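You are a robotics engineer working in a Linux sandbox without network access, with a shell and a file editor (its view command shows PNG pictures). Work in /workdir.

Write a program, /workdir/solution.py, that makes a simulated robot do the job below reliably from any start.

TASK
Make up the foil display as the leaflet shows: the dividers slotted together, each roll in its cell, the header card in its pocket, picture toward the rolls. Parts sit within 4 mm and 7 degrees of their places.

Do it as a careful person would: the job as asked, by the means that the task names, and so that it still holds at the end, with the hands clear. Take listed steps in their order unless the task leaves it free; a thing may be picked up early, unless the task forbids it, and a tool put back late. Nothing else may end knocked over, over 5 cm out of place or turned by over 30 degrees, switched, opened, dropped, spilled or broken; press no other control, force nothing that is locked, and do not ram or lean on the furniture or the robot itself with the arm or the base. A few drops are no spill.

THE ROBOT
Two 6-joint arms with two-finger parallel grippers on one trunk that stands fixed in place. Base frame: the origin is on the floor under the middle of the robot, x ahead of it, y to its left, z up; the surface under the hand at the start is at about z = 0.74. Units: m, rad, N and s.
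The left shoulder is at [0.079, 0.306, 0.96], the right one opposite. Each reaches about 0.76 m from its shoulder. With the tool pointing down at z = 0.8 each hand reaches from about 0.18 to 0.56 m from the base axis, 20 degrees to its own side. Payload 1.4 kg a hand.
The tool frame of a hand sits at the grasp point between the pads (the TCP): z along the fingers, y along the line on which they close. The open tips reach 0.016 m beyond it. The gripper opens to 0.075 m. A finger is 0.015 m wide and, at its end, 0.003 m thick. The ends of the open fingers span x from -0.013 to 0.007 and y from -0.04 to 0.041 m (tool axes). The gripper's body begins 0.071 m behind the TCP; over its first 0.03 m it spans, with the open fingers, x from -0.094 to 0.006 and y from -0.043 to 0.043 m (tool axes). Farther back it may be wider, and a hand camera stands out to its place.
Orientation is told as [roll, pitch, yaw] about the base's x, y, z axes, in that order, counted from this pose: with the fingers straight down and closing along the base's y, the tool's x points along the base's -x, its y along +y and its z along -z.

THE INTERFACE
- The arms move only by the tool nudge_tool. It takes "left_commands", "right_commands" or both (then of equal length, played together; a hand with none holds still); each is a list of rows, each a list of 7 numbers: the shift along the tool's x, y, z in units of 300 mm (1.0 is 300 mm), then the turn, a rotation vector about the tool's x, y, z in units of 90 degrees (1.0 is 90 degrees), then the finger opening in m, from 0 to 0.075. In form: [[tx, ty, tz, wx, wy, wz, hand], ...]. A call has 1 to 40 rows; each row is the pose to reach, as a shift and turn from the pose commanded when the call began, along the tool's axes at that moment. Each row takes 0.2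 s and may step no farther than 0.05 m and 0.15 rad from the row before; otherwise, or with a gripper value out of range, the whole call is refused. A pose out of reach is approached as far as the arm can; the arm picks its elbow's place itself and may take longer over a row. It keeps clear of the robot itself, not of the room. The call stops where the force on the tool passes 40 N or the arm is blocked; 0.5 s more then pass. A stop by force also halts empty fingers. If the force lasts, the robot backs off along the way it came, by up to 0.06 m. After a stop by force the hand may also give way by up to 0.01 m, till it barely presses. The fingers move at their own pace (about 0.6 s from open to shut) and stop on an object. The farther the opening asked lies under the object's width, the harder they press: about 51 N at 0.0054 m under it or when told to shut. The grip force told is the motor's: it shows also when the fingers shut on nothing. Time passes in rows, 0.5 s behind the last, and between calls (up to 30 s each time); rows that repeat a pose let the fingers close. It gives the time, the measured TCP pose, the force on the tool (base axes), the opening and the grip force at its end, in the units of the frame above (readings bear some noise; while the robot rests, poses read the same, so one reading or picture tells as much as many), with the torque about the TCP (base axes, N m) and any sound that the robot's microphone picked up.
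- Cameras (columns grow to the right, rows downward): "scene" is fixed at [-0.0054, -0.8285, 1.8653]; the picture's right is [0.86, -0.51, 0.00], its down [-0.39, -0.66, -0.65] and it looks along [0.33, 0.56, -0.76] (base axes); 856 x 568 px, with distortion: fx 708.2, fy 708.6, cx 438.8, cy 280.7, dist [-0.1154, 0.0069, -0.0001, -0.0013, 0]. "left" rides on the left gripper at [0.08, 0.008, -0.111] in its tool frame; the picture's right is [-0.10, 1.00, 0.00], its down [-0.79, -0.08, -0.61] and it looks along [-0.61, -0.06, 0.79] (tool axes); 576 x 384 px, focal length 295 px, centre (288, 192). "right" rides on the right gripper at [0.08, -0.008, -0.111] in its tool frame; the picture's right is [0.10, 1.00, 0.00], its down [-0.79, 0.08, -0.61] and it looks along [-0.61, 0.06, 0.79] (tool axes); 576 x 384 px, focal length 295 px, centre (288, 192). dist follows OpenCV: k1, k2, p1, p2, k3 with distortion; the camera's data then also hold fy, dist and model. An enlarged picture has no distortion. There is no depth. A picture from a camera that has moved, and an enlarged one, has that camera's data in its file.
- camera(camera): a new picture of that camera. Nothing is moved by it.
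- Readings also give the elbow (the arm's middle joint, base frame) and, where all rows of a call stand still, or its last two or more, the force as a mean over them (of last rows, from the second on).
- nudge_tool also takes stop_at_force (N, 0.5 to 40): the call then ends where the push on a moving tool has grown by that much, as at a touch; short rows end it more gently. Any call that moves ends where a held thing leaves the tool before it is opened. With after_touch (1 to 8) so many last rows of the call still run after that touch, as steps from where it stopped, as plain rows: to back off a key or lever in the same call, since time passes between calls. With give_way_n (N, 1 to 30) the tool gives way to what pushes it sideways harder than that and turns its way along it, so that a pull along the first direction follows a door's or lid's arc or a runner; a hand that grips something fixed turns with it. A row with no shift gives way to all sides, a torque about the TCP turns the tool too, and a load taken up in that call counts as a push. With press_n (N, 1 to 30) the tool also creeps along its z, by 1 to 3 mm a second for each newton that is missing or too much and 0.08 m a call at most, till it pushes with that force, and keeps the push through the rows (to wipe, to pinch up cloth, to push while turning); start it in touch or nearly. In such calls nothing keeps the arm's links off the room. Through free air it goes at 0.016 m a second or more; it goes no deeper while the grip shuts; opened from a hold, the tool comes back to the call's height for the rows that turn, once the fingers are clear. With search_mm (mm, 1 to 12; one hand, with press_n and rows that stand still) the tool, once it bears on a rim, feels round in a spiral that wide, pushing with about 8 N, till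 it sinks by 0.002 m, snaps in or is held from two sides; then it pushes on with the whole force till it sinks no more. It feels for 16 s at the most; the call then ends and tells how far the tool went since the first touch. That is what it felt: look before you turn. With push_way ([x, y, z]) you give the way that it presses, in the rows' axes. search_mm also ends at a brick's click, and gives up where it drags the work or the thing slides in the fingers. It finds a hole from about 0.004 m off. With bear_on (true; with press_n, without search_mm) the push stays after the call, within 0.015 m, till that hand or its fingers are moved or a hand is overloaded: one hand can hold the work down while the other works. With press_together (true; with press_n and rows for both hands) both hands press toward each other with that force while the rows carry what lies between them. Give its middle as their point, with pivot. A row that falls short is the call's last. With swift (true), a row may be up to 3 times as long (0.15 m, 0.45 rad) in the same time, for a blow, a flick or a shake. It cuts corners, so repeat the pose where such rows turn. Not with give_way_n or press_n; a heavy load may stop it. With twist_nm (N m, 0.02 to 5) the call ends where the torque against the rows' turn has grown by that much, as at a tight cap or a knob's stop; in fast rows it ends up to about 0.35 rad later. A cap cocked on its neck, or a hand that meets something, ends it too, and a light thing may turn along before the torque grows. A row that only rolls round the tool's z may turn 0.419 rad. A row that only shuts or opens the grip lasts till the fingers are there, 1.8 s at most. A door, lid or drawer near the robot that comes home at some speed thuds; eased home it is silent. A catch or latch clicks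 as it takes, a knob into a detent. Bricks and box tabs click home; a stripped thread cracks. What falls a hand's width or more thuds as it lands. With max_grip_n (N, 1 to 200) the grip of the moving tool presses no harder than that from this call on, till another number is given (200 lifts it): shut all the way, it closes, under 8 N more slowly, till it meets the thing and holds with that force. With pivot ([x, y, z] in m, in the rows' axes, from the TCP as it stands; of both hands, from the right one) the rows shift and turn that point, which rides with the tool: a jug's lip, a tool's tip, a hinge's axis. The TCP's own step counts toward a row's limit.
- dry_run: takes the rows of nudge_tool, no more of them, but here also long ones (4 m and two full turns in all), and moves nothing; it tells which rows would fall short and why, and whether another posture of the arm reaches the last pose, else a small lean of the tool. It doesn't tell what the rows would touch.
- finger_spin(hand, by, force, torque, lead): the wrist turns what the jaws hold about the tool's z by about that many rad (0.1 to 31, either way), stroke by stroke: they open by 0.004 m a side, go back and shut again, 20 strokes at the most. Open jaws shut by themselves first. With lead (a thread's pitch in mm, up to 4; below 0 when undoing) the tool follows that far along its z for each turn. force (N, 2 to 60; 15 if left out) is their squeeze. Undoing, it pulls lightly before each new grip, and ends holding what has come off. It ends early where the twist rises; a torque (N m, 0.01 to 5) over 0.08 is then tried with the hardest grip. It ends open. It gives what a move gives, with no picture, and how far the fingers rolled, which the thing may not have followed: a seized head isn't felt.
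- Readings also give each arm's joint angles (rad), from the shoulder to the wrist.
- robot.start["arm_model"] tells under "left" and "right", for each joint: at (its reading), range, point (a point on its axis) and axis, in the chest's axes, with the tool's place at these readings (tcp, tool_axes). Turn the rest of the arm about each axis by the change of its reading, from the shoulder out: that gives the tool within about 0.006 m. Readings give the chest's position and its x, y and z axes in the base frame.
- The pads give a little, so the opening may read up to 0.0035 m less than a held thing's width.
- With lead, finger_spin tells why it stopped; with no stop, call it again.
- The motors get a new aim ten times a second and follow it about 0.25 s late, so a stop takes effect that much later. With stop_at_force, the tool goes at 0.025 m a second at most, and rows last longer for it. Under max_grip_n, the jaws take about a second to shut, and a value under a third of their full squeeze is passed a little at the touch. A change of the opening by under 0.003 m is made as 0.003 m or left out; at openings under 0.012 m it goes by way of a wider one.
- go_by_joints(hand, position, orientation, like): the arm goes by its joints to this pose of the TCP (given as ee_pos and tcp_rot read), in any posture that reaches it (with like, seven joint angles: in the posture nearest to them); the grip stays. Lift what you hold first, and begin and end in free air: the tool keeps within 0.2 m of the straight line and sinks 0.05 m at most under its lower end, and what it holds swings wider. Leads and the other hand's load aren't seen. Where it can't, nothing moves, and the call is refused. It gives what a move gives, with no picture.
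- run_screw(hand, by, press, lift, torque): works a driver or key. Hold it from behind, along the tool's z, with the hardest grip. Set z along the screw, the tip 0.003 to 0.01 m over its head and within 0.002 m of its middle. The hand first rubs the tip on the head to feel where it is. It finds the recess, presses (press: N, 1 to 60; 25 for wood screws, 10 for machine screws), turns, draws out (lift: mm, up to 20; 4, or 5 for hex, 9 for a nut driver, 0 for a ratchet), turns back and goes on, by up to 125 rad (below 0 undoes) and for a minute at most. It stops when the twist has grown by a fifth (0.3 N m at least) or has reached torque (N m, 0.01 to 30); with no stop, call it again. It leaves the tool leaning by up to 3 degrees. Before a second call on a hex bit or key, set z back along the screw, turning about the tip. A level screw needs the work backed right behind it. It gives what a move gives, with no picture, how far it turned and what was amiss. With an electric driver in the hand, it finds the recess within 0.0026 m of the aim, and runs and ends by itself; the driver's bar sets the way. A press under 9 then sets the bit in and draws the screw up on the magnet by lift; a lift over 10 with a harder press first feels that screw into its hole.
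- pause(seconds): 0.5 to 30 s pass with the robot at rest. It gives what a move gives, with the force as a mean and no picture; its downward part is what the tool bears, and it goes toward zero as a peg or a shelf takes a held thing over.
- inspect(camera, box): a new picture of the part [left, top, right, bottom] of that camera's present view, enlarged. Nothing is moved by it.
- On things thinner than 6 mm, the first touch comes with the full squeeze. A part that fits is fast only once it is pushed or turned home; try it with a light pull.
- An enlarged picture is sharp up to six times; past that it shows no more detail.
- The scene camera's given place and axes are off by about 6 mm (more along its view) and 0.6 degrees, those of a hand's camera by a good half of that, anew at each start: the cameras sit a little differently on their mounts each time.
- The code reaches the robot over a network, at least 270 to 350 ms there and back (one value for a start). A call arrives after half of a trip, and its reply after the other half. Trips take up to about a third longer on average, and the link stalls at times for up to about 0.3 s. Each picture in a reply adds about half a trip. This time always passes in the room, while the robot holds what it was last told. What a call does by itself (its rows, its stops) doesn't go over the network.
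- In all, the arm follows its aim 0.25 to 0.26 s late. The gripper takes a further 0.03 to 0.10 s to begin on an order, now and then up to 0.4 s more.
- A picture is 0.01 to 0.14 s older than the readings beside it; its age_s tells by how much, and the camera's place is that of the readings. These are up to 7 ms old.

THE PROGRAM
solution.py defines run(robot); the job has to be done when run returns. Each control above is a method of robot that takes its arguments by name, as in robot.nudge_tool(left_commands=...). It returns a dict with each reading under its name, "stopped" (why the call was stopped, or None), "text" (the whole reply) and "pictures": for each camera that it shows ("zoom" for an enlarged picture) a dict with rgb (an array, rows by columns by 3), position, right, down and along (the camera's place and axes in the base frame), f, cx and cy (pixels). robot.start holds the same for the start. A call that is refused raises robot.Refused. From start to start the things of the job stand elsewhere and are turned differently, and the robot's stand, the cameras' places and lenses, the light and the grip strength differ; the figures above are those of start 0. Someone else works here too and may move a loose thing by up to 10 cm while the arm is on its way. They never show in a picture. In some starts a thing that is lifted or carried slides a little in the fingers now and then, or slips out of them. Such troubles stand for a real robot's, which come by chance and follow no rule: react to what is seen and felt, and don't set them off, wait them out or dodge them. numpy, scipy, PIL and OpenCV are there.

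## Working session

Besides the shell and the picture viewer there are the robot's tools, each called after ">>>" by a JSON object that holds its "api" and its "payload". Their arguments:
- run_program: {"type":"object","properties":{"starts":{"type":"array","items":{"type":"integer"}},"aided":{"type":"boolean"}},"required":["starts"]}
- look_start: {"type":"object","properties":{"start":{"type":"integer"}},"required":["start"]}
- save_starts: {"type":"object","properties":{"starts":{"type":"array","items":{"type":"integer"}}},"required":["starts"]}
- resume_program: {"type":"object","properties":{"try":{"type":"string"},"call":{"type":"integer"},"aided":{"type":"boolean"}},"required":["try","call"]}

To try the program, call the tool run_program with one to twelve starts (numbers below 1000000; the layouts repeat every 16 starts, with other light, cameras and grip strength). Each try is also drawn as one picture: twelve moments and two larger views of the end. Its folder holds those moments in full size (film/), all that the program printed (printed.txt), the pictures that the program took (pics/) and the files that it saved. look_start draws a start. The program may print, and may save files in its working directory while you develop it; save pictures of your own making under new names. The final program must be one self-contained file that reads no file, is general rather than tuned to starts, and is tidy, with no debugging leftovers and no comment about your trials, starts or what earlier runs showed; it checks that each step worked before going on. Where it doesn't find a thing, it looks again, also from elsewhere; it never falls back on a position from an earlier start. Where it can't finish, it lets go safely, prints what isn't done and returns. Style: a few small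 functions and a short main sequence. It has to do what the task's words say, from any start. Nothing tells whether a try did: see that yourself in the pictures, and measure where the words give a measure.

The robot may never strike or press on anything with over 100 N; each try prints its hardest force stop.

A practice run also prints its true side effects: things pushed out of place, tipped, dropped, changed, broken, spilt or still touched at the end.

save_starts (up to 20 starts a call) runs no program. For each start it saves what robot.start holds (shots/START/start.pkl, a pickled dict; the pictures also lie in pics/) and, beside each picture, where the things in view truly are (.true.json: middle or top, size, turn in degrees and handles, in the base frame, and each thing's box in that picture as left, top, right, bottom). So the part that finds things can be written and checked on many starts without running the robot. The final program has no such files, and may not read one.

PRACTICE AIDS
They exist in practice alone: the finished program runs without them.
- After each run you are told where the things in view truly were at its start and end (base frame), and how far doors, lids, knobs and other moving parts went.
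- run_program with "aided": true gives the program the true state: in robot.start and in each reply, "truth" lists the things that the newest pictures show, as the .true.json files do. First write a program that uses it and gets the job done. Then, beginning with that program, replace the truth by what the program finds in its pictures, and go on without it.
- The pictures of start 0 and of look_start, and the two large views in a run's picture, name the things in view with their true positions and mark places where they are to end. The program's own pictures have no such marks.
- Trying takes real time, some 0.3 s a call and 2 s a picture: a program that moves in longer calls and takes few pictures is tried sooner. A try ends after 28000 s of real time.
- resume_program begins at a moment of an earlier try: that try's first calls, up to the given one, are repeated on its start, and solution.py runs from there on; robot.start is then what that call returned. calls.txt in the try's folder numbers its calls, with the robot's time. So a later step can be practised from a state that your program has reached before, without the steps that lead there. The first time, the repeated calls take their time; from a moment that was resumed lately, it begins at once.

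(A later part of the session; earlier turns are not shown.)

```bash
cd /workdir && ls && ls src dev tmp runs && cat mk.sh && wc -l src/* dev/* && cat src/a_geometry.py src/b_vision.py
```

```text
__pycache__
dev
mk.sh
pics
runs
shots
solution.py
src
start0
tmp
dev:
base0.py
e1.py
e2.py
e3.py
e4.py
e5.py
e6.py
e7.py
e8.py
hook.py
vis0.py
x1.py
x2.py

runs:
002_start1
003_start13
004_start6
005_start6
006_start22
006_start7
006_start8
007_start0
007_start14
007_start2
007_start3
007_start5
007_start9
008_start2
009_start22
009_start8
010_start22
011_start22
012_start14
013_start14
013_start3
013_start8
014_start3

src:
a_geometry.py
b_vision.py
c_search.py
d_arm.py
e_bench.py

tmp:
a.png
b.png
boxfit.pkl
e3fit.pkl
e3fit2.pkl
kin.py
kin0.py
lay.py
lib.py
m0.png
m1.png
m2.png
m3.png
mm.py
mont.py
pl.py
s1.py
t1.py
t10.py
t11.py
t2.py
t3.py
t4.py
t5.py
t6.py
t7.py
t8.py
t9.py
#!/bin/bash
cat /workdir/src/[a-y]_*.py ${1:-/workdir/src/z_main.py} /workdir/dev/hook.py > /workdir/solution.py
python3 -m py_compile /workdir/solution.py
   69 src/a_geometry.py
  279 src/b_vision.py
   44 src/c_search.py
  145 src/d_arm.py
  127 src/e_bench.py
   80 dev/base0.py
   25 dev/e1.py
   38 dev/e2.py
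   22 dev/e3.py
   13 dev/e4.py
    9 dev/e5.py
   29 dev/e6.py
   17 dev/e7.py
   20 dev/e8.py
   55 dev/hook.py
  148 dev/vis0.py
   12 dev/x1.py
    2 dev/x2.py
 1134 total
"""Makes up the foil display: dividers, rolls, header card.

The hand cameras find each thing by fitting a block model of it to the edges in
the picture. One hand carries a part while the other looks on, and the part is
steered into its seat as both cameras see it against the box.
Lengths are in mm, angles in degrees, and poses are 4 x 4 matrices.
"""
import itertools

import cv2
import numpy as np
from numpy.linalg import inv, norm
from scipy.optimize import least_squares
from scipy.spatial.transform import Rotation

TABLE = 740.0


class Trouble(Exception):
    """A step that could not be done."""


# ---------------------------------------------------------------- geometry

def rigid(axes, place):
    matrix = np.eye(4)
    matrix[:3, :3], matrix[:3, 3] = axes, place
    return matrix


def pose(x=0, y=0, z=0, yaw=0, pitch=0, roll=0):
    turn = Rotation.from_euler("xyz", [roll, pitch, yaw], degrees=True)
    return rigid(turn.as_matrix(), [x, y, z])


def from_step(step):
    """The pose for a shift and a rotation vector."""
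    return rigid(Rotation.from_rotvec(step[3:], degrees=True).as_matrix(), step[:3])


def step_between(a, b):
    """The shift and rotation vector from a to b, along a's axes."""
    change = inv(a) @ b
    return np.r_[change[:3, 3], Rotation.from_matrix(change[:3, :3]).as_rotvec(degrees=True)]


def between(a, b, share):
    return a @ from_step(share * step_between(a, b))


def apply(matrix, points):
    return np.asarray(points) @ matrix[:3, :3].T + matrix[:3, 3]


def bearing(vector):
    return np.degrees(np.arctan2(vector[1], vector[0]))


def corners(x0, x1, y0, y1, z0, z1):
    return np.array(list(itertools.product((x0, x1), (y0, y1), (z0, z1))), float)


DOWN = pose(pitch=180)


def hand_pose(x, y, z, yaw=0, tilt=0):
    """A tool pose with the fingers down, tilted so that they point toward yaw."""
    return pose(x, y, z, yaw, -tilt) @ DOWN


# ---------------------------------------------------------------- shapes

# The colour of each paint on top faces and on upright faces.
PAINTS = {
    "table": ((85, 115, 90), (85, 115, 90)),
    "maroon": ((115, 55, 58), (60, 32, 30)),
    "cream": ((170, 160, 140), (105, 97, 82)),
    "wood": ((150, 115, 75), (75, 60, 32)),
    "ring": ((165, 130, 90), (165, 130, 90)),
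    "hole": ((35, 22, 12), (35, 22, 12)),
    "gold": ((190, 150, 45), (110, 105, 30)),
    "silver": ((200, 200, 205), (75, 100, 85)),
    "orange": ((190, 90, 15), (110, 60, 8)),
    "red": ((185, 30, 30), (100, 18, 14)),
    "pink": ((205, 120, 155), (115, 75, 88)),
    "purple": ((110, 45, 160), (55, 25, 80)),
    "blue": ((30, 80, 190), (12, 48, 100)),
    "green": ((25, 125, 50), (12, 72, 25)),
    "black": ((30, 30, 33), (10, 14, 12)),
}


def features(rgb):
    """Log colour, and a fourth channel that tells the green mat from warm things."""
    log = np.log(np.asarray(rgb, np.float32) + 8)
    return np.concatenate([log, 3 * np.clip(log[..., 1:2] - log[..., :1], 0, 0.17)], -1)


LOOKS = features(list(PAINTS.values()))


class Body:
    """A rigid thing of painted blocks (paint, x0, x1, y0, y1, z0, z1), or of upright cylinders."""

    def __init__(self, name, blocks, is_round=False):
        self.name, self.is_round = name, is_round
        self.paint = np.array([list(PAINTS).index(block[0]) for block in blocks])
        spans = np.sort(np.reshape([block[1:] for block in blocks], (-1, 3, 2)).astype(float))
        self.low, self.high = spans[..., 0], spans[..., 1]
        self.corners = corners(*np.c_[self.low.min(0), self.high.max(0)].ravel())
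        self.points, self.tangents = self.rims() if is_round else self.block_edges()
        self.holder, self.place = None, None

    @property
    def pose(self):
        """Its pose in the base frame; place counts from the body or arm that holds it."""
        return self.place if self.holder is None else self.holder.pose @ self.place

    def put(self, where, holder=None):
        self.holder = holder
        self.place = where if holder is None else inv(holder.pose) @ where

    def block_edges(self):
        points, tangents = [], []
        for low, high in zip(self.low, self.high):
            for axis, ends in itertools.product(range(3), itertools.product((0.0, 1.0), repeat=2)):
                count = round((high - low)[axis] / 4)
                for share in (np.arange(count) + 0.5) / max(count, 1):
                    points.append(low + np.insert(ends, axis, share) * (high - low))
                    tangents.append(np.eye(3)[axis])
        return np.array(points), np.array(tangents)

    def rims(self):
        angles = np.arange(40) * np.pi / 20
        outward = np.c_[np.cos(angles), np.sin(angles), 0 * angles]
        circles = [(high[0], high[2]) for high in self.high] + [(self.high[0, 0], 0)]
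        points = np.vstack([outward * radius + [0, 0, z] for radius, z in circles])
        return points, np.tile(np.cross([0, 0, 1], outward), (len(circles), 1))

    def edges(self, eye):
        """Points on its edges, with a cylinder's outline as seen from eye, and their directions."""
        if not self.is_round:
            return self.points, self.tangents
        radius, _, height = self.high[0]
        half = np.arccos(min(1, radius / norm(eye[:2])))
        outline = [(radius * np.cos(angle), radius * np.sin(angle), z)
                   for angle in np.arctan2(eye[1], eye[0]) + np.array([-half, half])
                   for z in np.arange(2, height, 3)]
        upward = np.tile([0, 0, 1], (len(outline), 1))
        return np.vstack([self.points, outline]), np.vstack([self.tangents, upward])

    def cast(self, eye, rays):
        """For rays in its own frame: how far each goes, the paint hit and whether on a side."""
        rays = np.where(np.abs(rays) < 1e-9, 1e-9, rays)[:, None]
        first, second = (self.low - eye) / rays, (self.high - eye) / rays
        enter, leave = np.minimum(first, second), np.maximum(first, second)
        if self.is_round:
            square = (rays[..., :2] ** 2).sum(2)
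            nearest = -(rays[..., :2] @ eye[:2]) / square
            inside = nearest ** 2 - (eye[:2] @ eye[:2] - self.high[:, 0] ** 2) / square
            half = np.sign(inside) * np.sqrt(np.abs(inside))
            enter[..., :2], leave[..., :2] = (nearest - half)[..., None], (nearest + half)[..., None]
        depth = enter.max(2)
        depth[(depth >= leave.min(2)) | (depth < 0)] = np.inf
        ray, block = np.arange(len(depth)), depth.argmin(1)
        return depth[ray, block], self.paint[block], enter[ray, block].argmax(1) != 2

    def distance(self, points):
        """How far the nearest of these points (base frame) is from it."""
        local = apply(inv(self.pose), points)[:, None]
        outside = np.maximum(self.low - local, local - self.high)
        if self.is_round:
            outside[..., 0], outside[..., 1] = norm(local[..., :2], axis=2) - self.high[:, 0], -np.inf
        return (norm(np.maximum(outside, 0), axis=2) + np.minimum(outside.max(2), 0)).min()


MIDDLE, PITCH, FLOOR = -4.4, 42.6, 4.2


def make_box():
    """x runs from its front to the pocket, y to its left."""
    blocks = [("maroon", -71, -67.2, -66.5, 66.5, 0, 36), ("maroon", 58.5, 62.4, -62.7, 62.7, 0, 36),
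              ("maroon", 67.3, 71.1, -62.7, 62.7, 0, 43.5), ("cream", -67.2, 58.5, -62.7, 62.7, 0, FLOOR)]
    for side in (-1, 1):
        blocks.append(("maroon", -67.2, 71, side * 62.7, side * 66.5, 0, 36))
        for x, way in itertools.product((MIDDLE - PITCH / 2, MIDDLE + PITCH / 2), (-1, 1)):
            blocks.append(("cream", x + 2 * way, x + 5 * way, side * 58.7, side * 62.7, FLOOR, 34))
    return Body("box", blocks)


def make_rest():
    """x runs from the first divider to the header card."""
    walls = [-110] + [x + way for x in range(-90, 91, 45) for way in (-2, 2)] + [110]
    lands = [("wood", x0, x1, -50, 50, 6, 18) for x0, x1 in zip(walls[::2], walls[1::2])]
    return Body("rest", lands + [("wood", -110, 110, -50, 50, 0, 6)])


def make_divider(name, slots_up):
    solid, slotted = ((0, 20), (20, 40)) if slots_up else ((20, 40), (0, 20))
    teeth = [("cream", x0, x1, -1.5, 1.5, *slotted) for x0, x1 in ((-62, -23), (-19.6, 19.6), (23, 62))]
    return Body(name, teeth + [("cream", -62, 62, -1.5, 1.5, *solid)])


def make_card():
    """Its picture faces -y."""
    return Body("header card", [("maroon", -61.5, 61.5, -1.5, -1.2, 0, 150),
                                ("cream", -61.5, 61.5, -1.2, 1.5, 0, 150)])


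def make_roll(colour):
    tubes = ((colour, 18.5, 64), ("ring", 9.5, 64.02), ("hole", 7.2, 64.04))
    return Body(colour + " roll", [(paint, -r, r, -r, r, 0, top) for paint, r, top in tubes], True)


# ---------------------------------------------------------------- seeing

class View:
    """A picture with its camera's pose; free marks the pixels that no hand covers."""

    def __init__(self, picture, camera, hulls):
        self.camera, self.focal = camera, picture["f"]
        self.centre = np.array([picture["cx"], picture["cy"]]) - 0.5
        self.rgb = cv2.GaussianBlur(picture["rgb"].astype(np.float32), (0, 0), 0.7)
        self.features = features(self.rgb)
        self.free = np.ones(self.rgb.shape[:2], np.float32)
        for hull in hulls:
            seen = apply(inv(camera), hull)
            if seen[:, 2].min() > 10:
                cv2.fillConvexPoly(self.free, cv2.convexHull(np.int32(self.pixels(seen))), 0)

    def pixels(self, seen):
        return self.focal * seen[..., :2] / np.maximum(seen[..., 2:], 1) + self.centre

    def rays(self, pixels):
        flat = (pixels - self.centre) / self.focal
        return np.concatenate([flat, np.ones_like(flat[..., :1])], -1)


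def sample(image, pixels):
    return cv2.remap(image, pixels.astype(np.float32), None, cv2.INTER_LINEAR)


def render(camera, rays, scene):
    """Depth, paint and side along rays of a camera, for a scene of (body, pose) on the table."""
    nearest = [np.full(len(rays), np.inf), np.zeros(len(rays), int), np.zeros(len(rays), int)]
    for body, where in scene:
        local = inv(where) @ camera
        hit = body.cast(local[:3, 3], rays @ local[:3, :3].T)
        closer = hit[0] < nearest[0]
        nearest = [np.where(closer, new, old) for new, old in zip(hit, nearest)]
    return nearest


def visible_edges(view, group, where, others):
    """The edge points of a group of bodies that the view should show.

    Gives the points, their pixels, their normals and the contrast to expect across them.
    """
    local = inv(view.camera) @ where
    points, tangents = [], []
    for body, place in group:
        own_points, own_tangents = body.edges(inv(local @ place)[:3, 3])
        points.append(apply(place, own_points))
        tangents.append(own_tangents @ place[:3, :3].T)
    points, tangents = np.vstack(points), np.vstack(tangents)
    scene = [(body, where @ place) for body, place in group] + others
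    seen = apply(local, points)
    pixels = view.pixels(seen)
    along = view.pixels(apply(local, points + tangents)) - pixels
    keep = (sample(view.free, pixels[None])[0] > 0.99) & (apply(where, points)[:, 2] > where[2, 3] - 1e3)
    keep &= norm(along, axis=1) * seen[:, 2] > 0.25 * view.focal
    keep[keep] = render(view.camera, seen[keep], scene)[0] > 0.998
    points, pixels, along = points[keep], pixels[keep], along[keep]
    normals = along[:, ::-1] * [1, -1] / norm(along, axis=1, keepdims=True)
    before, after = (LOOKS[tuple(render(view.camera, view.rays(pixels + way * normals), scene)[1:])]
                     for way in (-1.2, 1.2))
    contrast = after - before
    keep = norm(contrast, axis=1) > 0.25
    return points[keep], pixels[keep], normals[keep], contrast[keep]


def match_edges(view, pixels, normals, contrast, reach):
    """How far along its normal each edge is found, and whether it is found at all."""
    on_mat = np.abs(contrast[:, 3:]) > 0.4
    colour = contrast[:, :3] - 0.6 * contrast[:, :3].mean(1, keepdims=True)
    colour /= norm(colour, axis=1, keepdims=True)
    weights = np.c_[colour * ~on_mat, np.sign(contrast[:, 3:]) * on_mat]
    steps = np.arange(-reach - 2, reach + 2.1, 0.5)
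    line = pixels[:, None] + steps[:, None] * normals[:, None]
    profile = (sample(view.features, line) * weights[:, None]).sum(2)
    profile[sample(view.free, line) < 0.99] = np.nan
    rise = profile[:, 4:] - profile[:, :-4]
    peaks = np.where((rise[:, 1:-1] >= rise[:, :-2]) & (rise[:, 1:-1] > rise[:, 2:]), rise[:, 1:-1], 0)
    best = (np.minimum(peaks, 0.35) * np.exp(-0.8 * (steps[3:-3] / reach) ** 2)).argmax(1)
    offsets, near = steps[3:-3][best], np.arange(-2.5, 2.6, 0.5)
    for _ in range(2):
        rgb = sample(view.rgb, pixels[:, None] + (offsets[:, None] + near)[..., None] * normals[:, None])
        jump = rgb[:, -2] - rgb[:, 1]
        slope = np.maximum((np.diff(rgb, axis=1) * jump[:, None]).sum(2), 0) ** 2 + 1e-9
        offsets = offsets + (slope * (near[1:] - 0.25)).sum(1) / slope.sum(1)
    return offsets, peaks[np.arange(len(best)), best] > 0.06


def fit_edges(views, group, start, guess, doubt, others, reaches):
    """Moves a group from start till its edges lie on the pictures'; gives the pose and the share that do.

    doubt is how far the pose may be from guess, along and about each of its axes.
    """
    where, prior, share = start, np.diag(1.0 / np.square(doubt)), 0
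    for reach in reaches:
        found, expected = [], 0
        for view in views:
            points, pixels, normals, contrast = visible_edges(view, group, where, others)
            if len(points):
                offsets, ok = match_edges(view, pixels, normals, contrast, reach)
                found.append((view, points[ok], pixels[ok] + (offsets[:, None] * normals)[ok], normals[ok]))
                expected += len(points)
        if expected < 30:
            return where, 0
        for scale in np.maximum(0.6, reach * 0.5 * 0.7 ** np.arange(6)):
            slopes, misses = [], []
            for view, points, targets, normals in found:
                local = inv(view.camera) @ where
                seen = apply(local, points)
                slope = np.c_[normals, -(normals * seen[:, :2]).sum(1) / seen[:, 2]]
                slope = slope * view.focal / seen[:, 2:] @ local[:3, :3]
                slopes.append(np.c_[slope, np.radians(np.cross(points, slope))])
                misses.append(((targets - view.pixels(seen)) * normals).sum(1))
            slopes, misses = np.vstack(slopes), np.concatenate(misses)
            weighted = slopes.T * 0.2 / (max(1, scale) * (1 + (misses / scale) ** 2)) ** 2
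            pull = weighted @ misses + prior @ step_between(where, guess)
            where = where @ from_step(np.linalg.solve(weighted @ slopes + prior, pull))
        share = (np.abs(misses) < 1.2).sum() / expected
    return where, share


def fit(views, group, guess, doubt, others=(), enough=0.75, tries=8):
    """The best of several edge fits, begun around the guess and around the best so far."""
    random, best, best_share = np.random.default_rng(0), guess, 0
    for attempt in range(tries):
        start = (best if attempt % 2 else guess) @ from_step(random.normal(0, doubt) * 0.5 * (attempt > 0))
        where, share = fit_edges(views, group, start, guess, doubt, list(others), (20, 12, 7, 4, 3))
        if share > best_share:
            best, best_share = where, share
        if best_share > enough:
            break
    return best, best_share
```

```bash
cd /workdir && cat src/c_search.py src/d_arm.py src/e_bench.py
```

```text
def plan_view(view, area, height, grain):
    """The picture laid out on a level plane: the plane's points, their features and what is in sight."""
    xs, ys = np.arange(*area[:2], grain), np.arange(*area[2:], grain)
    points = np.stack(np.meshgrid(xs, ys, [height], indexing="ij"), -1)[:, :, 0]
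    pixels = view.pixels(apply(inv(view.camera), points))
    return points, sample(view.features, pixels)[..., :3], sample(view.free, pixels) > 0.99


def balance(view):
    """What the light and the camera add to the log colours, judged by the mat."""
    log = view.features[::4, ::4, :3][view.free[::4, ::4] > 0]
    mat = log[(np.abs(log[:, 1] - log[:, 0] - 0.25) < 0.22) & (np.abs(log[:, 2] - log[:, 1] + 0.2) < 0.25)]
    return np.median(mat, axis=0) - LOOKS[0, 0, :3] if len(mat) else np.zeros(3)


def unlikeness(log, looks):
    """How far log colours are from a paint's; brightness counts for little."""
    gap = log - looks[..., :3]
    grey = gap.mean(-1, keepdims=True)
    return norm(gap - 0.85 * grey, axis=-1)


def search(view, group, area, headings):
    """The pose within area (x0, x1, y0, y1) at which the group's colours best match the picture."""
    points, log, in_sight = plan_view(view, np.add(area, [-150, 150, -150, 150]), TABLE + 20, 4)
    gaps = unlikeness(log[:, :, None, None] - balance(view), LOOKS[:4]).min(3)
    votes = np.where(gaps.min(2) < 0.35, gaps.argmin(2), -1)
    maps = [np.float32(np.where(in_sight, votes == paint, 0.3)) for paint in range(4)]
    patch = points[:75, :75] - points[37, 37] * [1, 1, 0]
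    best, place = (0, None), np.array([np.mean(area[:2]), np.mean(area[2:]), 0])
    for heading in list(headings) + [None] * 5:
        if heading is None:
            place, heading = best[1][:3, 3] * [1, 1, 0], bearing(best[1][:, 0]) + np.random.uniform(-4, 4)
        scene = [(body, pose(*place[:2], TABLE, heading) @ at) for body, at in group]
        paints = render(view.camera, apply(inv(view.camera), patch + place).reshape(-1, 3), scene)[1].reshape(75, 75)
        around = cv2.dilate(np.uint8(paints > 0), np.ones((9, 9))) > 0
        masks = [(paint, np.float32(around & (paints == paint))) for paint in np.unique(paints)]
        score = np.mean([cv2.matchTemplate(maps[paint], mask / mask.sum(), cv2.TM_CCORR) for paint, mask in masks], 0)
        row, column = np.unravel_index(score.argmax(), score.shape)
        if score.max() > best[0]:
            best = score.max(), pose(*points[row + 37, column + 37, :2], TABLE, heading)
    return best[::-1]


# ---------------------------------------------------------------- arms

UPPER_ARM, FOREARM, ELBOW_BEND = 264.0, np.hypot(245, 60), bearing([245, 60])
JOINT_RANGE = np.degrees([[-2.583, -1.536, 0.241, -1.536, 0.035, -2.059],
                          [3.019, 2.059, 3.054, 1.536, 3.107, 2.059]])
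BACKLASH = 0.15
TRAVEL = TABLE + 200
FINGERTIPS = np.array([[4.5, -39, 15.5], [4.5, 39, 15.5]])


def tool_at(side, joints):
    swing, shoulder, elbow, pitch, lean, roll = joints
    return (pose(60, 300 * side, 960, yaw=-side * swing) @ pose(20, pitch=shoulder)
            @ pose(0, 0, UPPER_ARM, pitch=elbow - 90) @ pose(245, 0, 60, pitch=pitch - 90)
            @ pose(0, 0, -74, roll=side * (lean - 90)) @ pose(yaw=side * roll) @ hand_pose(-44, 0, -166.3))


def joints_for(side, tool):
    """The joint angles for a tool pose, and the span from shoulder to wrist that it takes."""
    wrist = apply(tool, [-44, 0, -166.3]) - [60, 300 * side, 960]
    turned = pose(yaw=-bearing(wrist)) @ tool
    lean, pitch = np.degrees(np.arcsin(turned[1, 2])), bearing([-turned[2, 2], turned[0, 2]])
    roll = bearing((inv(pose(pitch=-pitch, roll=lean)) @ turned @ DOWN)[:, 0])
    out = norm(wrist[:2]) - 20 - 74 * np.sin(np.radians(pitch))
    up = wrist[2] + 74 * np.cos(np.radians(pitch))
    span = np.hypot(out, up)
    bend = np.arccos(min(1, (span ** 2 - UPPER_ARM ** 2 - FOREARM ** 2) / (2 * UPPER_ARM * FOREARM)))
    shoulder = bearing([up, out]) - bearing([UPPER_ARM + FOREARM * np.cos(bend), FOREARM * np.sin(bend)])
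    elbow = np.degrees(bend) + ELBOW_BEND
    joints = [-side * bearing(wrist), shoulder, elbow, 180 - pitch - shoulder - elbow, 90 + side * lean, side * roll]
    return np.array(joints), span


def hand_hulls(opening):
    """Convex pieces of the hand in the tool frame: fingers, body, wrist and camera."""
    hulls = [corners(-96, 8, -45, 45, -103, -69), corners(-78, -10, -34, 34, -200, -100),
             corners(-150, -10, -36, 36, -200, -132), corners(66, 94, -22, 22, -127, -97)]
    for side in (-1, 1):
        slices = [corners(back, 9, side * (opening / 2 - 1.5), side * (opening / 2 + thick), z, z)
                  for back, thick, z in ((-10, 4.5, 17), (-42, 15, -20), (-96, 34, -52), (-96, 34, -71))]
        hulls += [np.vstack(pair) for pair in zip(slices, slices[1:])]
    return hulls


def camera_pose(picture):
    axes = np.c_[picture["right"], picture["down"], picture["along"]]
    return rigid(Rotation.from_matrix(axes).as_matrix(), 1000 * np.array(picture["position"]))


class Arm:
    """One arm. Its pose is the true one as far as offsets, the errors of its joint readings, are known."""

    def __init__(self, robot, name):
        self.robot, self.name, self.side = robot, name, 1 if name == "left" else -1
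        self.offsets, self.slack, self.joints, self.opening = np.zeros(6), 0.0, None, 75.0
        self.read(robot.start)
        self.command = self.reading
        self.mount = inv(self.reading) @ camera_pose(robot.start["pictures"][name])

    def read(self, reply):
        turn = Rotation.from_euler("xyz", reply[self.name + "_tcp_rot"]).as_matrix()
        self.reading = rigid(turn, 1000 * np.array(reply[self.name + "_ee_pos"])) @ DOWN
        self.width = 1000 * reply[self.name + "_opening"]
        joints = joints_for(self.side, self.reading)[0]
        if self.joints is not None:
            self.slack = np.clip(self.slack + self.joints[0] - joints[0], -BACKLASH, BACKLASH)
        self.joints = joints

    @property
    def angles(self):
        return self.joints + self.slack * np.eye(6)[0]

    @property
    def pose(self):
        return tool_at(self.side, self.angles + self.offsets)

    @property
    def aim(self):
        """Where the tool was last told to be."""
        return tool_at(self.side, joints_for(self.side, self.command)[0] + self.offsets)

    def reaches(self, goal, span=503):
        joints, needed = joints_for(self.side, goal)
        joints -= self.offsets
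        return needed < span and all(joints > JOINT_RANGE[0] + 3) and all(joints < JOINT_RANGE[1] - 3)

    def azimuth(self, point):
        return bearing(np.subtract(point[:2], [60, 300 * self.side]))

    def follow(self, goals, **options):
        """Runs through tool poses, one a row."""
        for first in range(0, len(goals), 40):
            commands = [tool_at(self.side, joints_for(self.side, goal)[0] - self.offsets)
                        for goal in goals[first:first + 40]]
            rows = [(step_between(self.command, command) / np.repeat([300, 90], 3)).tolist()
                    + [self.opening / 1000] for command in commands]
            reply = self.robot.nudge_tool(**{self.name + "_commands": rows}, **options)
            self.read(reply)
            self.command = self.reading if reply["stopped"] or "press_n" in options else commands[-1]
            if reply["stopped"]:
                return False
        return True

    def move(self, *stops, pace=30, **options):
        """Goes along straight lines through the stops, at pace mm a row."""
        goals = [self.aim]
        for stop in stops:
            start, step = goals[-1], step_between(goals[-1], stop)
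            count = int(max(norm(step[:3]) / pace, norm(step[3:]) / min(pace, 6))) + 1
            goals += [between(start, stop, (row + 1) / count) for row in range(count)]
        return self.follow(goals[1:], **options)

    def go(self, *stops, pace=30):
        """A move through free air that has to arrive."""
        for _ in range(3):
            arrived = self.move(*stops, pace=pace)
            miss = step_between(self.pose, stops[-1])
            if arrived and norm(miss[:3]) < 8 and norm(miss[3:]) < 3:
                return
            self.command, stops = self.reading, stops[-1:]
        raise Trouble(f"the {self.name} hand is held up")

    def correct(self, goal, pace=3):
        """Shifts the aim by what the tool lacks of the goal."""
        self.move(goal @ inv(self.pose) @ self.aim, pace=pace)

    def grip(self, opening, **options):
        self.opening = float(opening)
        self.follow([self.aim] * 2, **options)

    def hulls(self, tool=None, opening=None):
        tool = self.pose if tool is None else tool
        return [apply(tool, hull) for hull in hand_hulls(self.width if opening is None else opening)]

    def vantage(self, target, distance, yaw, tilt, lowest=TRAVEL):
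        """A tool pose whose camera sees the target clear of the fingers, from that far or as reach allows."""
        for inward, steeper in itertools.product((0, 0.5, 1), range(0, 44, 4)):
            tool = hand_pose(0, 0, 0, yaw + inward * (self.azimuth(target) - yaw), tilt + steeper)
            lens, sight = tool[:3, :3] @ self.mount[:3, 3], tool[:3, :3] @ [-0.33, 0, 0.94]
            tool[:3, 3] = target - lens - sight * max(distance, (target[2] - lens[2] - lowest) / sight[2])
            if self.reaches(tool):
                return tool
        raise Trouble(f"the {self.name} camera cannot get to see the place")


# ---------------------------------------------------------------- the bench

COLOURS = ("gold", "silver", "orange", "red", "pink", "purple", "blue", "green", "black")


class Bench:
    """The arms and all that is known of the things on the table."""

    def __init__(self, robot):
        self.robot = robot
        self.left, self.right = Arm(robot, "left"), Arm(robot, "right")
        self.box, self.rest, self.card = make_box(), make_rest(), make_card()
        self.dividers = [make_divider(f"divider {index + 1}", index < 2) for index in range(4)]
        self.rolls = [make_roll(colour) for colour in COLOURS]
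        for index, part in enumerate(self.dividers + [self.card]):
            part.holder, part.place = self.rest, pose(45 * index - 90, 0, 6, yaw=-90)
        self.card.place = self.card.place @ pose(roll=2)

    def things(self):
        """Every thing whose pose is known."""
        every = [self.box, self.rest, self.card] + self.dividers + self.rolls
        return [thing for thing in every if getattr(thing.holder or thing, "place", True) is not None]

    def group(self, base):
        """A base with the parts that stand in it, each with its place."""
        return [(base, np.eye(4))] + [(part, part.place) for part in self.dividers + [self.card] if part.holder is base]

    def scene(self, *without):
        return [(thing, thing.pose) for thing in self.things() if thing not in without]

    def look(self, arm, points=None, window=None):
        """A picture by that arm's camera, enlarged on the points or on a window of pixels."""
        camera = arm.pose @ arm.mount
        if points is not None:
            lens = self.robot.start["pictures"][arm.name]
            seen = apply(inv(camera), points)
            pixels = lens["f"] * seen[:, :2] / np.maximum(seen[:, 2:], 1) + [lens["cx"], lens["cy"]]
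            low = np.clip(pixels.min(0) - 15, 0, [480, 320])
            window = np.r_[low, np.clip(pixels.max(0) + 15, low + [96, 64], [576, 384])]
        if window is None:
            picture = self.robot.camera(camera=arm.name)["pictures"][arm.name]
        else:
            picture = self.robot.inspect(camera=arm.name, box=[int(edge) for edge in window])["pictures"]["zoom"]
        return View(picture, camera, self.left.hulls() + self.right.hulls())

    def park(self, arm):
        arm.go(hand_pose(270, 320 * arm.side, TRAVEL + 50, tilt=15))


def hunt(bench, arm, base):
    """Searches the table for the box or the rest, from one place after another."""
    across = 0 if base is bench.box else 250
    for x, y in ((480, 0), (390, 0), (560, 0), (450, 110), (450, -110)):
        target = np.array([x, y + across, TABLE + 20])
        arm.go(arm.vantage(target, 440, arm.azimuth(target), 15))
        view = bench.look(arm)
        guess, score = search(view, bench.group(base), (270, 700, across - 200, across + 200), range(-64, 65, 8))
        if score > 0.45:
            where, share = max((fit([view], bench.group(base), start, (12, 12, 15, 4, 4, 5), enough=0.8)
                                for start in (guess, guess @ pose(yaw=-90 * np.sign(bearing(guess[:, 0]))))),
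                               key=lambda result: result[1])
            if share > 0.55:
                return base.put(where)
    raise Trouble(f"the {base.name} is not to be seen")


def find_fingertips(views, mount):
    """The rays to the two open fingertips, which are what stays dark in all of the views."""
    grey, rays = np.max([view.rgb.mean(2) for view in views], 0), []
    for centre in views[0].pixels(apply(inv(mount), FINGERTIPS)):
        grid = centre + np.stack(np.meshgrid(*[np.arange(-40, 40, 0.25)] * 2), -1)
        patch = np.uint8(sample(grey, grid))
        labels = cv2.connectedComponents(cv2.threshold(patch, 0, 1, cv2.THRESH_BINARY_INV | cv2.THRESH_OTSU)[1])[1]
        rows, columns = np.nonzero(labels == np.bincount(labels[labels > 0]).argmax())
        apex = grid[rows, columns][rows < rows.min() + 12].mean(0)
        rays.append(views[0].rays(apex))
    return np.array(rays)


def solve_offsets(bench, sightings, mounts, fingertips):
    """Sets the joint offsets, camera mounts and box pose that best explain the sightings; gives the worst miss."""
    first = bench.box.pose

    def misses(values):
        bench.box.put(pose(*(first[:2, 3] + 50 * values[:2]), TABLE, bearing(first[:, 0]) + 10 * values[2]))
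        rows = []
        for arm, own in zip(mounts, values[3:].reshape(-1, 12)):
            arm.offsets = own[:6] * [2, 2, 2, 4, 3, 3]
            arm.mount = mounts[arm] @ from_step(own[6:] * [3, 3, 5, 0.35, 0.35, 0.35])
            if arm in fingertips:
                seen = apply(inv(arm.mount), FINGERTIPS)
                rows.append((seen / seen[:, 2:] - fingertips[arm]).ravel() / 0.002)
        for arm, angles, seen in sightings:
            where = tool_at(arm.side, angles + arm.offsets) @ arm.mount @ seen
            rows.append(step_between(bench.box.pose, where) / [1, 1, 1, 0.3, 0.3, 0.3])
        return np.concatenate([values] + rows)

    values = least_squares(misses, np.zeros(3 + 12 * len(mounts)), ftol=1e-3).x
    return np.abs(misses(values)[len(values):]).max()


def calibrate(bench):
    """Learns where the hands truly are by looking at the box from many postures."""
    mounts = {arm: arm.mount for arm in (bench.right, bench.left)}
    for _ in range(3):
        sightings, fingertips = [], {}
        for arm, other in itertools.permutations(mounts):
            bench.park(other)
            hunt(bench, arm, bench.box)
            views = []
            for turn, tilt, distance in ((0, 25, 420), (45, 20, 360), (40, 5, 330), (0, 40, 420), (0, 5, 330),
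                                         (-50, 5, 330), (-35, 25, 380)):
                target = bench.box.pose[:3, 3] + [0, 0, 20]
                arm.go(arm.vantage(target, distance, arm.azimuth(target) + turn * arm.side, tilt))
                views.append(bench.look(arm, window=(144, 0, 432, 192)))
                where, share = fit(views[-1:], bench.group(bench.box), bench.box.pose, (12, 12, 12, 3, 3, 3),
                                   enough=0.8, tries=16)
                if share > 0.65:
                    sightings.append((arm, arm.angles, inv(views[-1].camera) @ where))
                    solve_offsets(bench, sightings, mounts, fingertips)
            fingertips[arm] = find_fingertips(views, mounts[arm])
        enough = all(sum(sighting[0] is arm for sighting in sightings) >= 4 for arm in mounts)
        if enough and solve_offsets(bench, sightings, mounts, fingertips) < 8:
            return
    raise Trouble("the hands could not be calibrated")
```

```bash
cd /workdir && cat dev/hook.py dev/x1.py dev/x2.py tmp/lib.py tmp/kin.py; cat tmp/mm.py tmp/pl.py
```

```text
# ---- development hooks
import pickle, time, traceback
np.set_printoptions(precision=1,suppress=True,linewidth=200)
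_LOG=[];_TXT=open('log.txt','w');_STATE={'call':0,'truth':{}}
def say(*a):
    print('[%d]'%_STATE['call'],*a,file=_TXT,flush=True)
class _Robot:
    def __init__(s,r): s.r=r;s.start=r.start;s.Refused=r.Refused
    def __getattr__(s,n):
        f=getattr(s.r,n)
        def g(**k):
            o=f(**k);_STATE['call']+=1
            if o.get('truth'): _STATE['truth']=o['truth']
            for p in (o.get('pictures') or {}).values(): _STATE['pic']=p
            if 'clock' in o: _STATE['reply']=o
            odd=[l for l in o['text'].split('\n') if n=='nudge_tool' and not l.startswith(('clock','left_','right_','chest','left joints','right joints'))]
            if odd or o.get('stopped'): say('TEXT',o.get('stopped'),odd)
            return o
        return g
_View_init=View.__init__
def _vi(s,picture,camera,hulls):
    _View_init(s,picture,camera,hulls);s.id=len(_LOG)
    _LOG.append(dict(rgb=cv2.imencode('.png',picture['rgb'])[1],f=picture['f'],cx=picture['cx'],cy=picture['cy'],camera=camera,hulls=hulls,truth=_STATE['truth'],call=_STATE['call'],fits=[]))
View.__init__=_vi
_fit=fit
def fit(views,group,guess,doubt,others=(),**k):
    t=time.time();w,q=_fit(views,group,guess,doubt,others,**k)
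    say('fit',group[0][0].name,[v.id for v in views],'q %.2f'%q,'moved',step_between(guess,w),'%.1fs'%(time.time()-t))
    _LOG[views[0].id]['fits'].append(dict(views=[(v.id,v.camera) for v in views],group=[(b.name,p) for b,p in group],guess=guess,doubt=doubt,others=[(b.name,p) for b,p in others],where=w,q=q))
    return w,q
_search=search
def search(*a):
    w,s=_search(*a);say('search',a[1][0][0].name,a[0].id,'%.2f'%s,w[:2,3],'%.0f'%bearing(w[:,0]));return w,s
_solve=solve_offsets
def solve_offsets(bench,sightings,mounts,tips):
    t=time.time();m=_solve(bench,sightings,mounts,tips)
    if len(tips)==2:
        say('calib miss %.1f n %d %.1fs'%(m,len(sightings),time.time()-t),'box',bench.box.pose[:2,3],'%.1f'%bearing(bench.box.pose[:,0]))
        for a in mounts: say('   ',a.name,a.offsets,'mount',(a.mount-mounts[a])[:3,3],step_between(mounts[a],a.mount)[3:])
        pickle.dump(([(a.name,q,s) for a,q,s in sightings],{a.name:m for a,m in mounts.items()},{a.name:t for a,t in tips.items()}),open('calib.pkl','wb'))
    return m
_run=run
def run(robot):
    try: _run(_Robot(robot))
    except Exception: say(traceback.format_exc());print(traceback.format_exc()[-700:])
    finally: pickle.dump(_LOG,open('views.pkl','wb'));_TXT.close()
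_follow=Arm.follow
def _fo(s,goals,**k):
    j0=s.joints.copy();o=_follow(s,goals,**k);m=step_between(goals[-1],s.pose)
    if norm(m[:3])>5 or norm(m[3:])>2 or _STATE.get('verbose'):
        j,sp=joints_for(s.side,goals[-1])
        say('  mv',s.name[0],len(goals),'to',goals[-1][:3,3],'miss',s.pose[:3,3]-goals[-1][:3,3],'dj',s.joints+s.offsets-j,'span %.0f'%sp,'F',np.array(_STATE['reply'][s.name+'_ft_force']),'w %.1f'%s.width,*(['j',j-s.offsets] if norm(m[:3])>8 else []))
    return o
Arm.follow=_fo
def run(robot):
    b=Bench(robot);calibrate(b)
    L=b.left
    hunt(b,L,b.rest)
    for d,yaw,t in((330,0,15),(260,-50,10),(260,-90,0)):
        tool=L.vantage(b.rest.pose[:3,3]+[-30,0,20],d,yaw,t,925)
        if tool is not None and tool[2,3]>915:
            L.go(tool);v=b.look(L,apply(b.rest.pose,corners(-110,110,-62,62,0,60)))
            w,q=fit([v],b.group(b.rest),b.rest.pose,(5,5,4,1.5,1.5,2))
    b.park(L);R=b.right;R.opening=3
    for x,y,t in((370,-170,10),(370,-330,10),(590,-320,22),(590,-120,22)):
        tg=np.array([x,y,800.]);R.go(R.vantage(tg,350,R.azimuth(tg),t));b.look(R)
def run(robot):
    b=Bench(robot);calibrate(b)
import sys,glob,pickle,time
sys.path[:0]=['/workdir/tmp']
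for f in sorted(glob.glob('/workdir/src/[a-y]_*.py')): exec(compile(open(f).read(),f,'exec'))
from mm import mont
np.set_printoptions(precision=2,suppress=True,linewidth=170)
def draw(view,group,where,others=(),scale=1.5,im=None):
    if im is None:
        im=cv2.resize(np.uint8(255*(view.rgb[:,:,::-1]/255*(.6+.4*view.free[...,None]))**.8),None,fx=scale,fy=scale,interpolation=cv2.INTER_CUBIC)
    P,uv,n,dc=visible_edges(view,group,where,list(others))
    if len(P):
        off,ok=match_edges(view,uv,n,dc,3)
        for p,o,k in zip(uv,off,ok):
            cv2.circle(im,tuple(np.int32(((p+.5)*scale-.5)*16)),16,(0,255,0) if k and abs(o)<1.2 else (255,0,255),-1,cv2.LINE_AA,4)
    return im
def true_pose(t): return pose(t['centre'][0]*1e3,t['centre'][1]*1e3,TABLE,t['yaw']+90)
import numpy as np,json,pickle
from scipy.spatial.transform import Rotation as Rot
np.set_printoptions(precision=4,suppress=True,linewidth=170)
R0=np.diag([-1.,1,-1])
def rz(a): return Rot.from_euler('z',a).as_matrix()
def ry(a): return Rot.from_euler('y',a).as_matrix()
def rx(a): return Rot.from_euler('x',a).as_matrix()
L1=0.264;L2=np.hypot(.245,.06);A2=np.arctan2(.06,.245)
LO=np.array([-2.583,-1.536,0.241,-1.536,0.035,-2.059]);HI=np.array([3.019,2.059,3.054,1.536,3.107,2.059])
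def ik(h,p,R):
    s=1 if h=='left' else -1
    W=p-R@np.array([0.044,0,0.1663])-np.array([.06,.3*s,.96])
    az=np.arctan2(W[1],W[0]);Rl=rz(-az)@R;z=Rl[:,2]
    lat=np.arcsin(z[1]);pit=np.arctan2(z[0],-z[2])
    r=np.hypot(W[0],W[1])-.02-.074*np.sin(pit);hh=W[2]+.074*np.cos(pit)
    d=np.hypot(r,hh)
    M=(ry(-pit)@rx(lat)).T@Rl@R0
    roll=np.arctan2(M[1,0],M[0,0])
    dd=min(d,L1+L2-1e-9)
    e=np.arccos((dd*dd-L1*L1-L2*L2)/(2*L1*L2))
    q2=np.arctan2(r,hh)-np.arctan2(L2*np.sin(e),L1+L2*np.cos(e))
    q4=e+A2
    q5=np.pi-pit-q2-q4
    return np.array([-s*az,q2,q4,q5,np.pi/2-s*(-lat),s*roll]),d
def fk(h,q):
    s=1 if h=='left' else -1
    R=rz(-s*q[0]);p=np.array([.06,.3*s,.96])+R@[.02,0,0]
    R=R@ry(q[1]);p=p+R@[0,0,.264]
    R=R@ry(q[2]-np.pi/2);p=p+R@[.245,0,.06]
    R=R@ry(q[3]-np.pi/2);p=p+R@[0,0,-.074]
    R=R@rx(s*(q[4]-np.pi/2))@rz(s*q[5])
    return p+R@[-.044,0,-.1663],R@R0
def rotof(r): return Rot.from_euler('xyz',r).as_matrix()@R0
def layout(i):
    T={}
    for c in ['scene','left','right']:
        for t in json.load(open(f'/workdir/shots/{i}/pics/000_{c}.true.json'))['things']:
            T[(t['name'],tuple(t['centre']))]=t
    return list(T.values())
if __name__=='__main__':
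  for i in (0,1):
    s=pickle.load(open(f'shots/{i}/start.pkl','rb'))
    for h in('left','right'):
        q=np.delete(s[h+'_joint angles'],2)
        print(q,ik(h,np.array(s[h+'_ee_pos']),rotof(s[h+'_tcp_rot'])),fk(h,q)[0],s[h+'_ee_pos'])
  def ok(h,p,R):
    q,d=ik(h,p,R)
    return d<0.508 and np.all(q>LO+.05) and np.all(q<HI-.05)
  def rng(h,c,yaw,zs):
    # tool yaw, tilt about closing axis
    o=[b for b in range(-50,81,5) if all(ok(h,np.r_[c,z],rz(yaw)@ry(-np.radians(b))@R0) for z in zs)]
    return f'{o[0]}..{o[-1]}' if o else '-'
  for i in range(16):
    T=layout(i)
    box=T[0];th=np.radians(box['yaw']+90);b=np.array(box['centre'][:2]);f=np.array([np.cos(th),np.sin(th)]);l=np.array([-f[1],f[0]])
    D=[t for t in T if 'divider' in t['name']];C=[t for t in T if 'card' in t['name']][0];ph=np.radians(C['yaw']+90)
    print(i,'box',b,round(np.degrees(th)),'rest',round(np.degrees(ph)))
    for h in('left','right'):
      for sg in(-1,1):
        o=[rng(h,d['centre'][:2],ph+sg*np.pi/2,(.78,.82)) for d in D]
        o+=['| cross']+[rng(h,b+f*u,th+sg*np.pi/2,(.78,.84)) for u in(-.026,.017)]
        o+=['| card',rng(h,C['centre'][:2],ph+sg*np.pi/2,(.87,.90)),rng(h,b+f*.064,th+sg*np.pi/2,(.87,.93))]
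        if sg==-1:o+=['| long']+[rng(h,b-f*.0045+l*u,th,(.78,.84)) for u in(.021,-.021)]
        print('   ',h[0],sg,' '.join(f'{x:8s}' for x in o))
import sys,cv2,numpy as np
def mont(files,out,cols=2,scale=1.0,label=True):
    ims=[]
    for f in files:
        im=cv2.imread(f) if isinstance(f,str) else f
        if scale!=1: im=cv2.resize(im,None,fx=scale,fy=scale,interpolation=cv2.INTER_CUBIC if scale>1 else cv2.INTER_AREA)
        if label and isinstance(f,str): cv2.putText(im,f.split('/')[-1],(5,15),0,0.5,(0,255,255),1)
        ims.append(im)
    h=max(i.shape[0] for i in ims);w=max(i.shape[1] for i in ims)
    rows=(len(ims)+cols-1)//cols
    M=np.zeros((rows*h,cols*w,3),np.uint8)
    for k,i in enumerate(ims): M[k//cols*h:k//cols*h+i.shape[0],k%cols*w:k%cols*w+i.shape[1]]=i
    cv2.imwrite(out,M)
if __name__=='__main__':
    mont(sys.argv[4:],sys.argv[1],int(sys.argv[2]),float(sys.argv[3]))
import numpy as np,cv2
C=[(0,0,220),(0,150,0),(220,0,0),(0,160,220),(200,0,200),(90,90,90),(0,0,0),(200,200,0)]
def plot(series,title='',w=520,h=330,dots=False):
    im=np.full((h,w,3),255,np.uint8)
    X=np.concatenate([s[0] for s in series]);Y=np.concatenate([s[1] for s in series])
    x0,x1,y0,y1=X.min(),X.max()+1e-9,Y.min(),Y.max()+1e-9
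    f=lambda x,y:(int(40+(x-x0)/(x1-x0)*(w-50)),int(h-20-(y-y0)/(y1-y0)*(h-40)))
    st=lambda r:[s*10**np.floor(np.log10(r/6)) for s in(1,2,5,10) if s*10**np.floor(np.log10(r/6))>=r/8][0]
    for g in np.arange(np.ceil(y0/st(y1-y0)),y1/st(y1-y0))*st(y1-y0):
        cv2.line(im,f(x0,g),f(x1,g),(220,220,220) if abs(g)>1e-9 else (120,120,120));cv2.putText(im,'%g'%g,(2,f(0,g)[1]),0,.4,(0,0,0))
    for g in np.arange(np.ceil(x0/st(x1-x0)),x1/st(x1-x0))*st(x1-x0):
        cv2.line(im,f(g,y0),f(g,y1),(220,220,220));cv2.putText(im,'%g'%g,(f(g,0)[0]-8,h-4),0,.4,(0,0,0))
    for k,(x,y) in enumerate(series):
        P=np.array([f(a,b) for a,b in zip(x,y)])
        if not dots: cv2.polylines(im,[P],False,C[k%8],1,cv2.LINE_AA)
        for p in P: cv2.circle(im,tuple(int(a) for a in p),2,C[k%8],-1)
    cv2.putText(im,title,(45,14),0,.5,(0,0,0));return im
```

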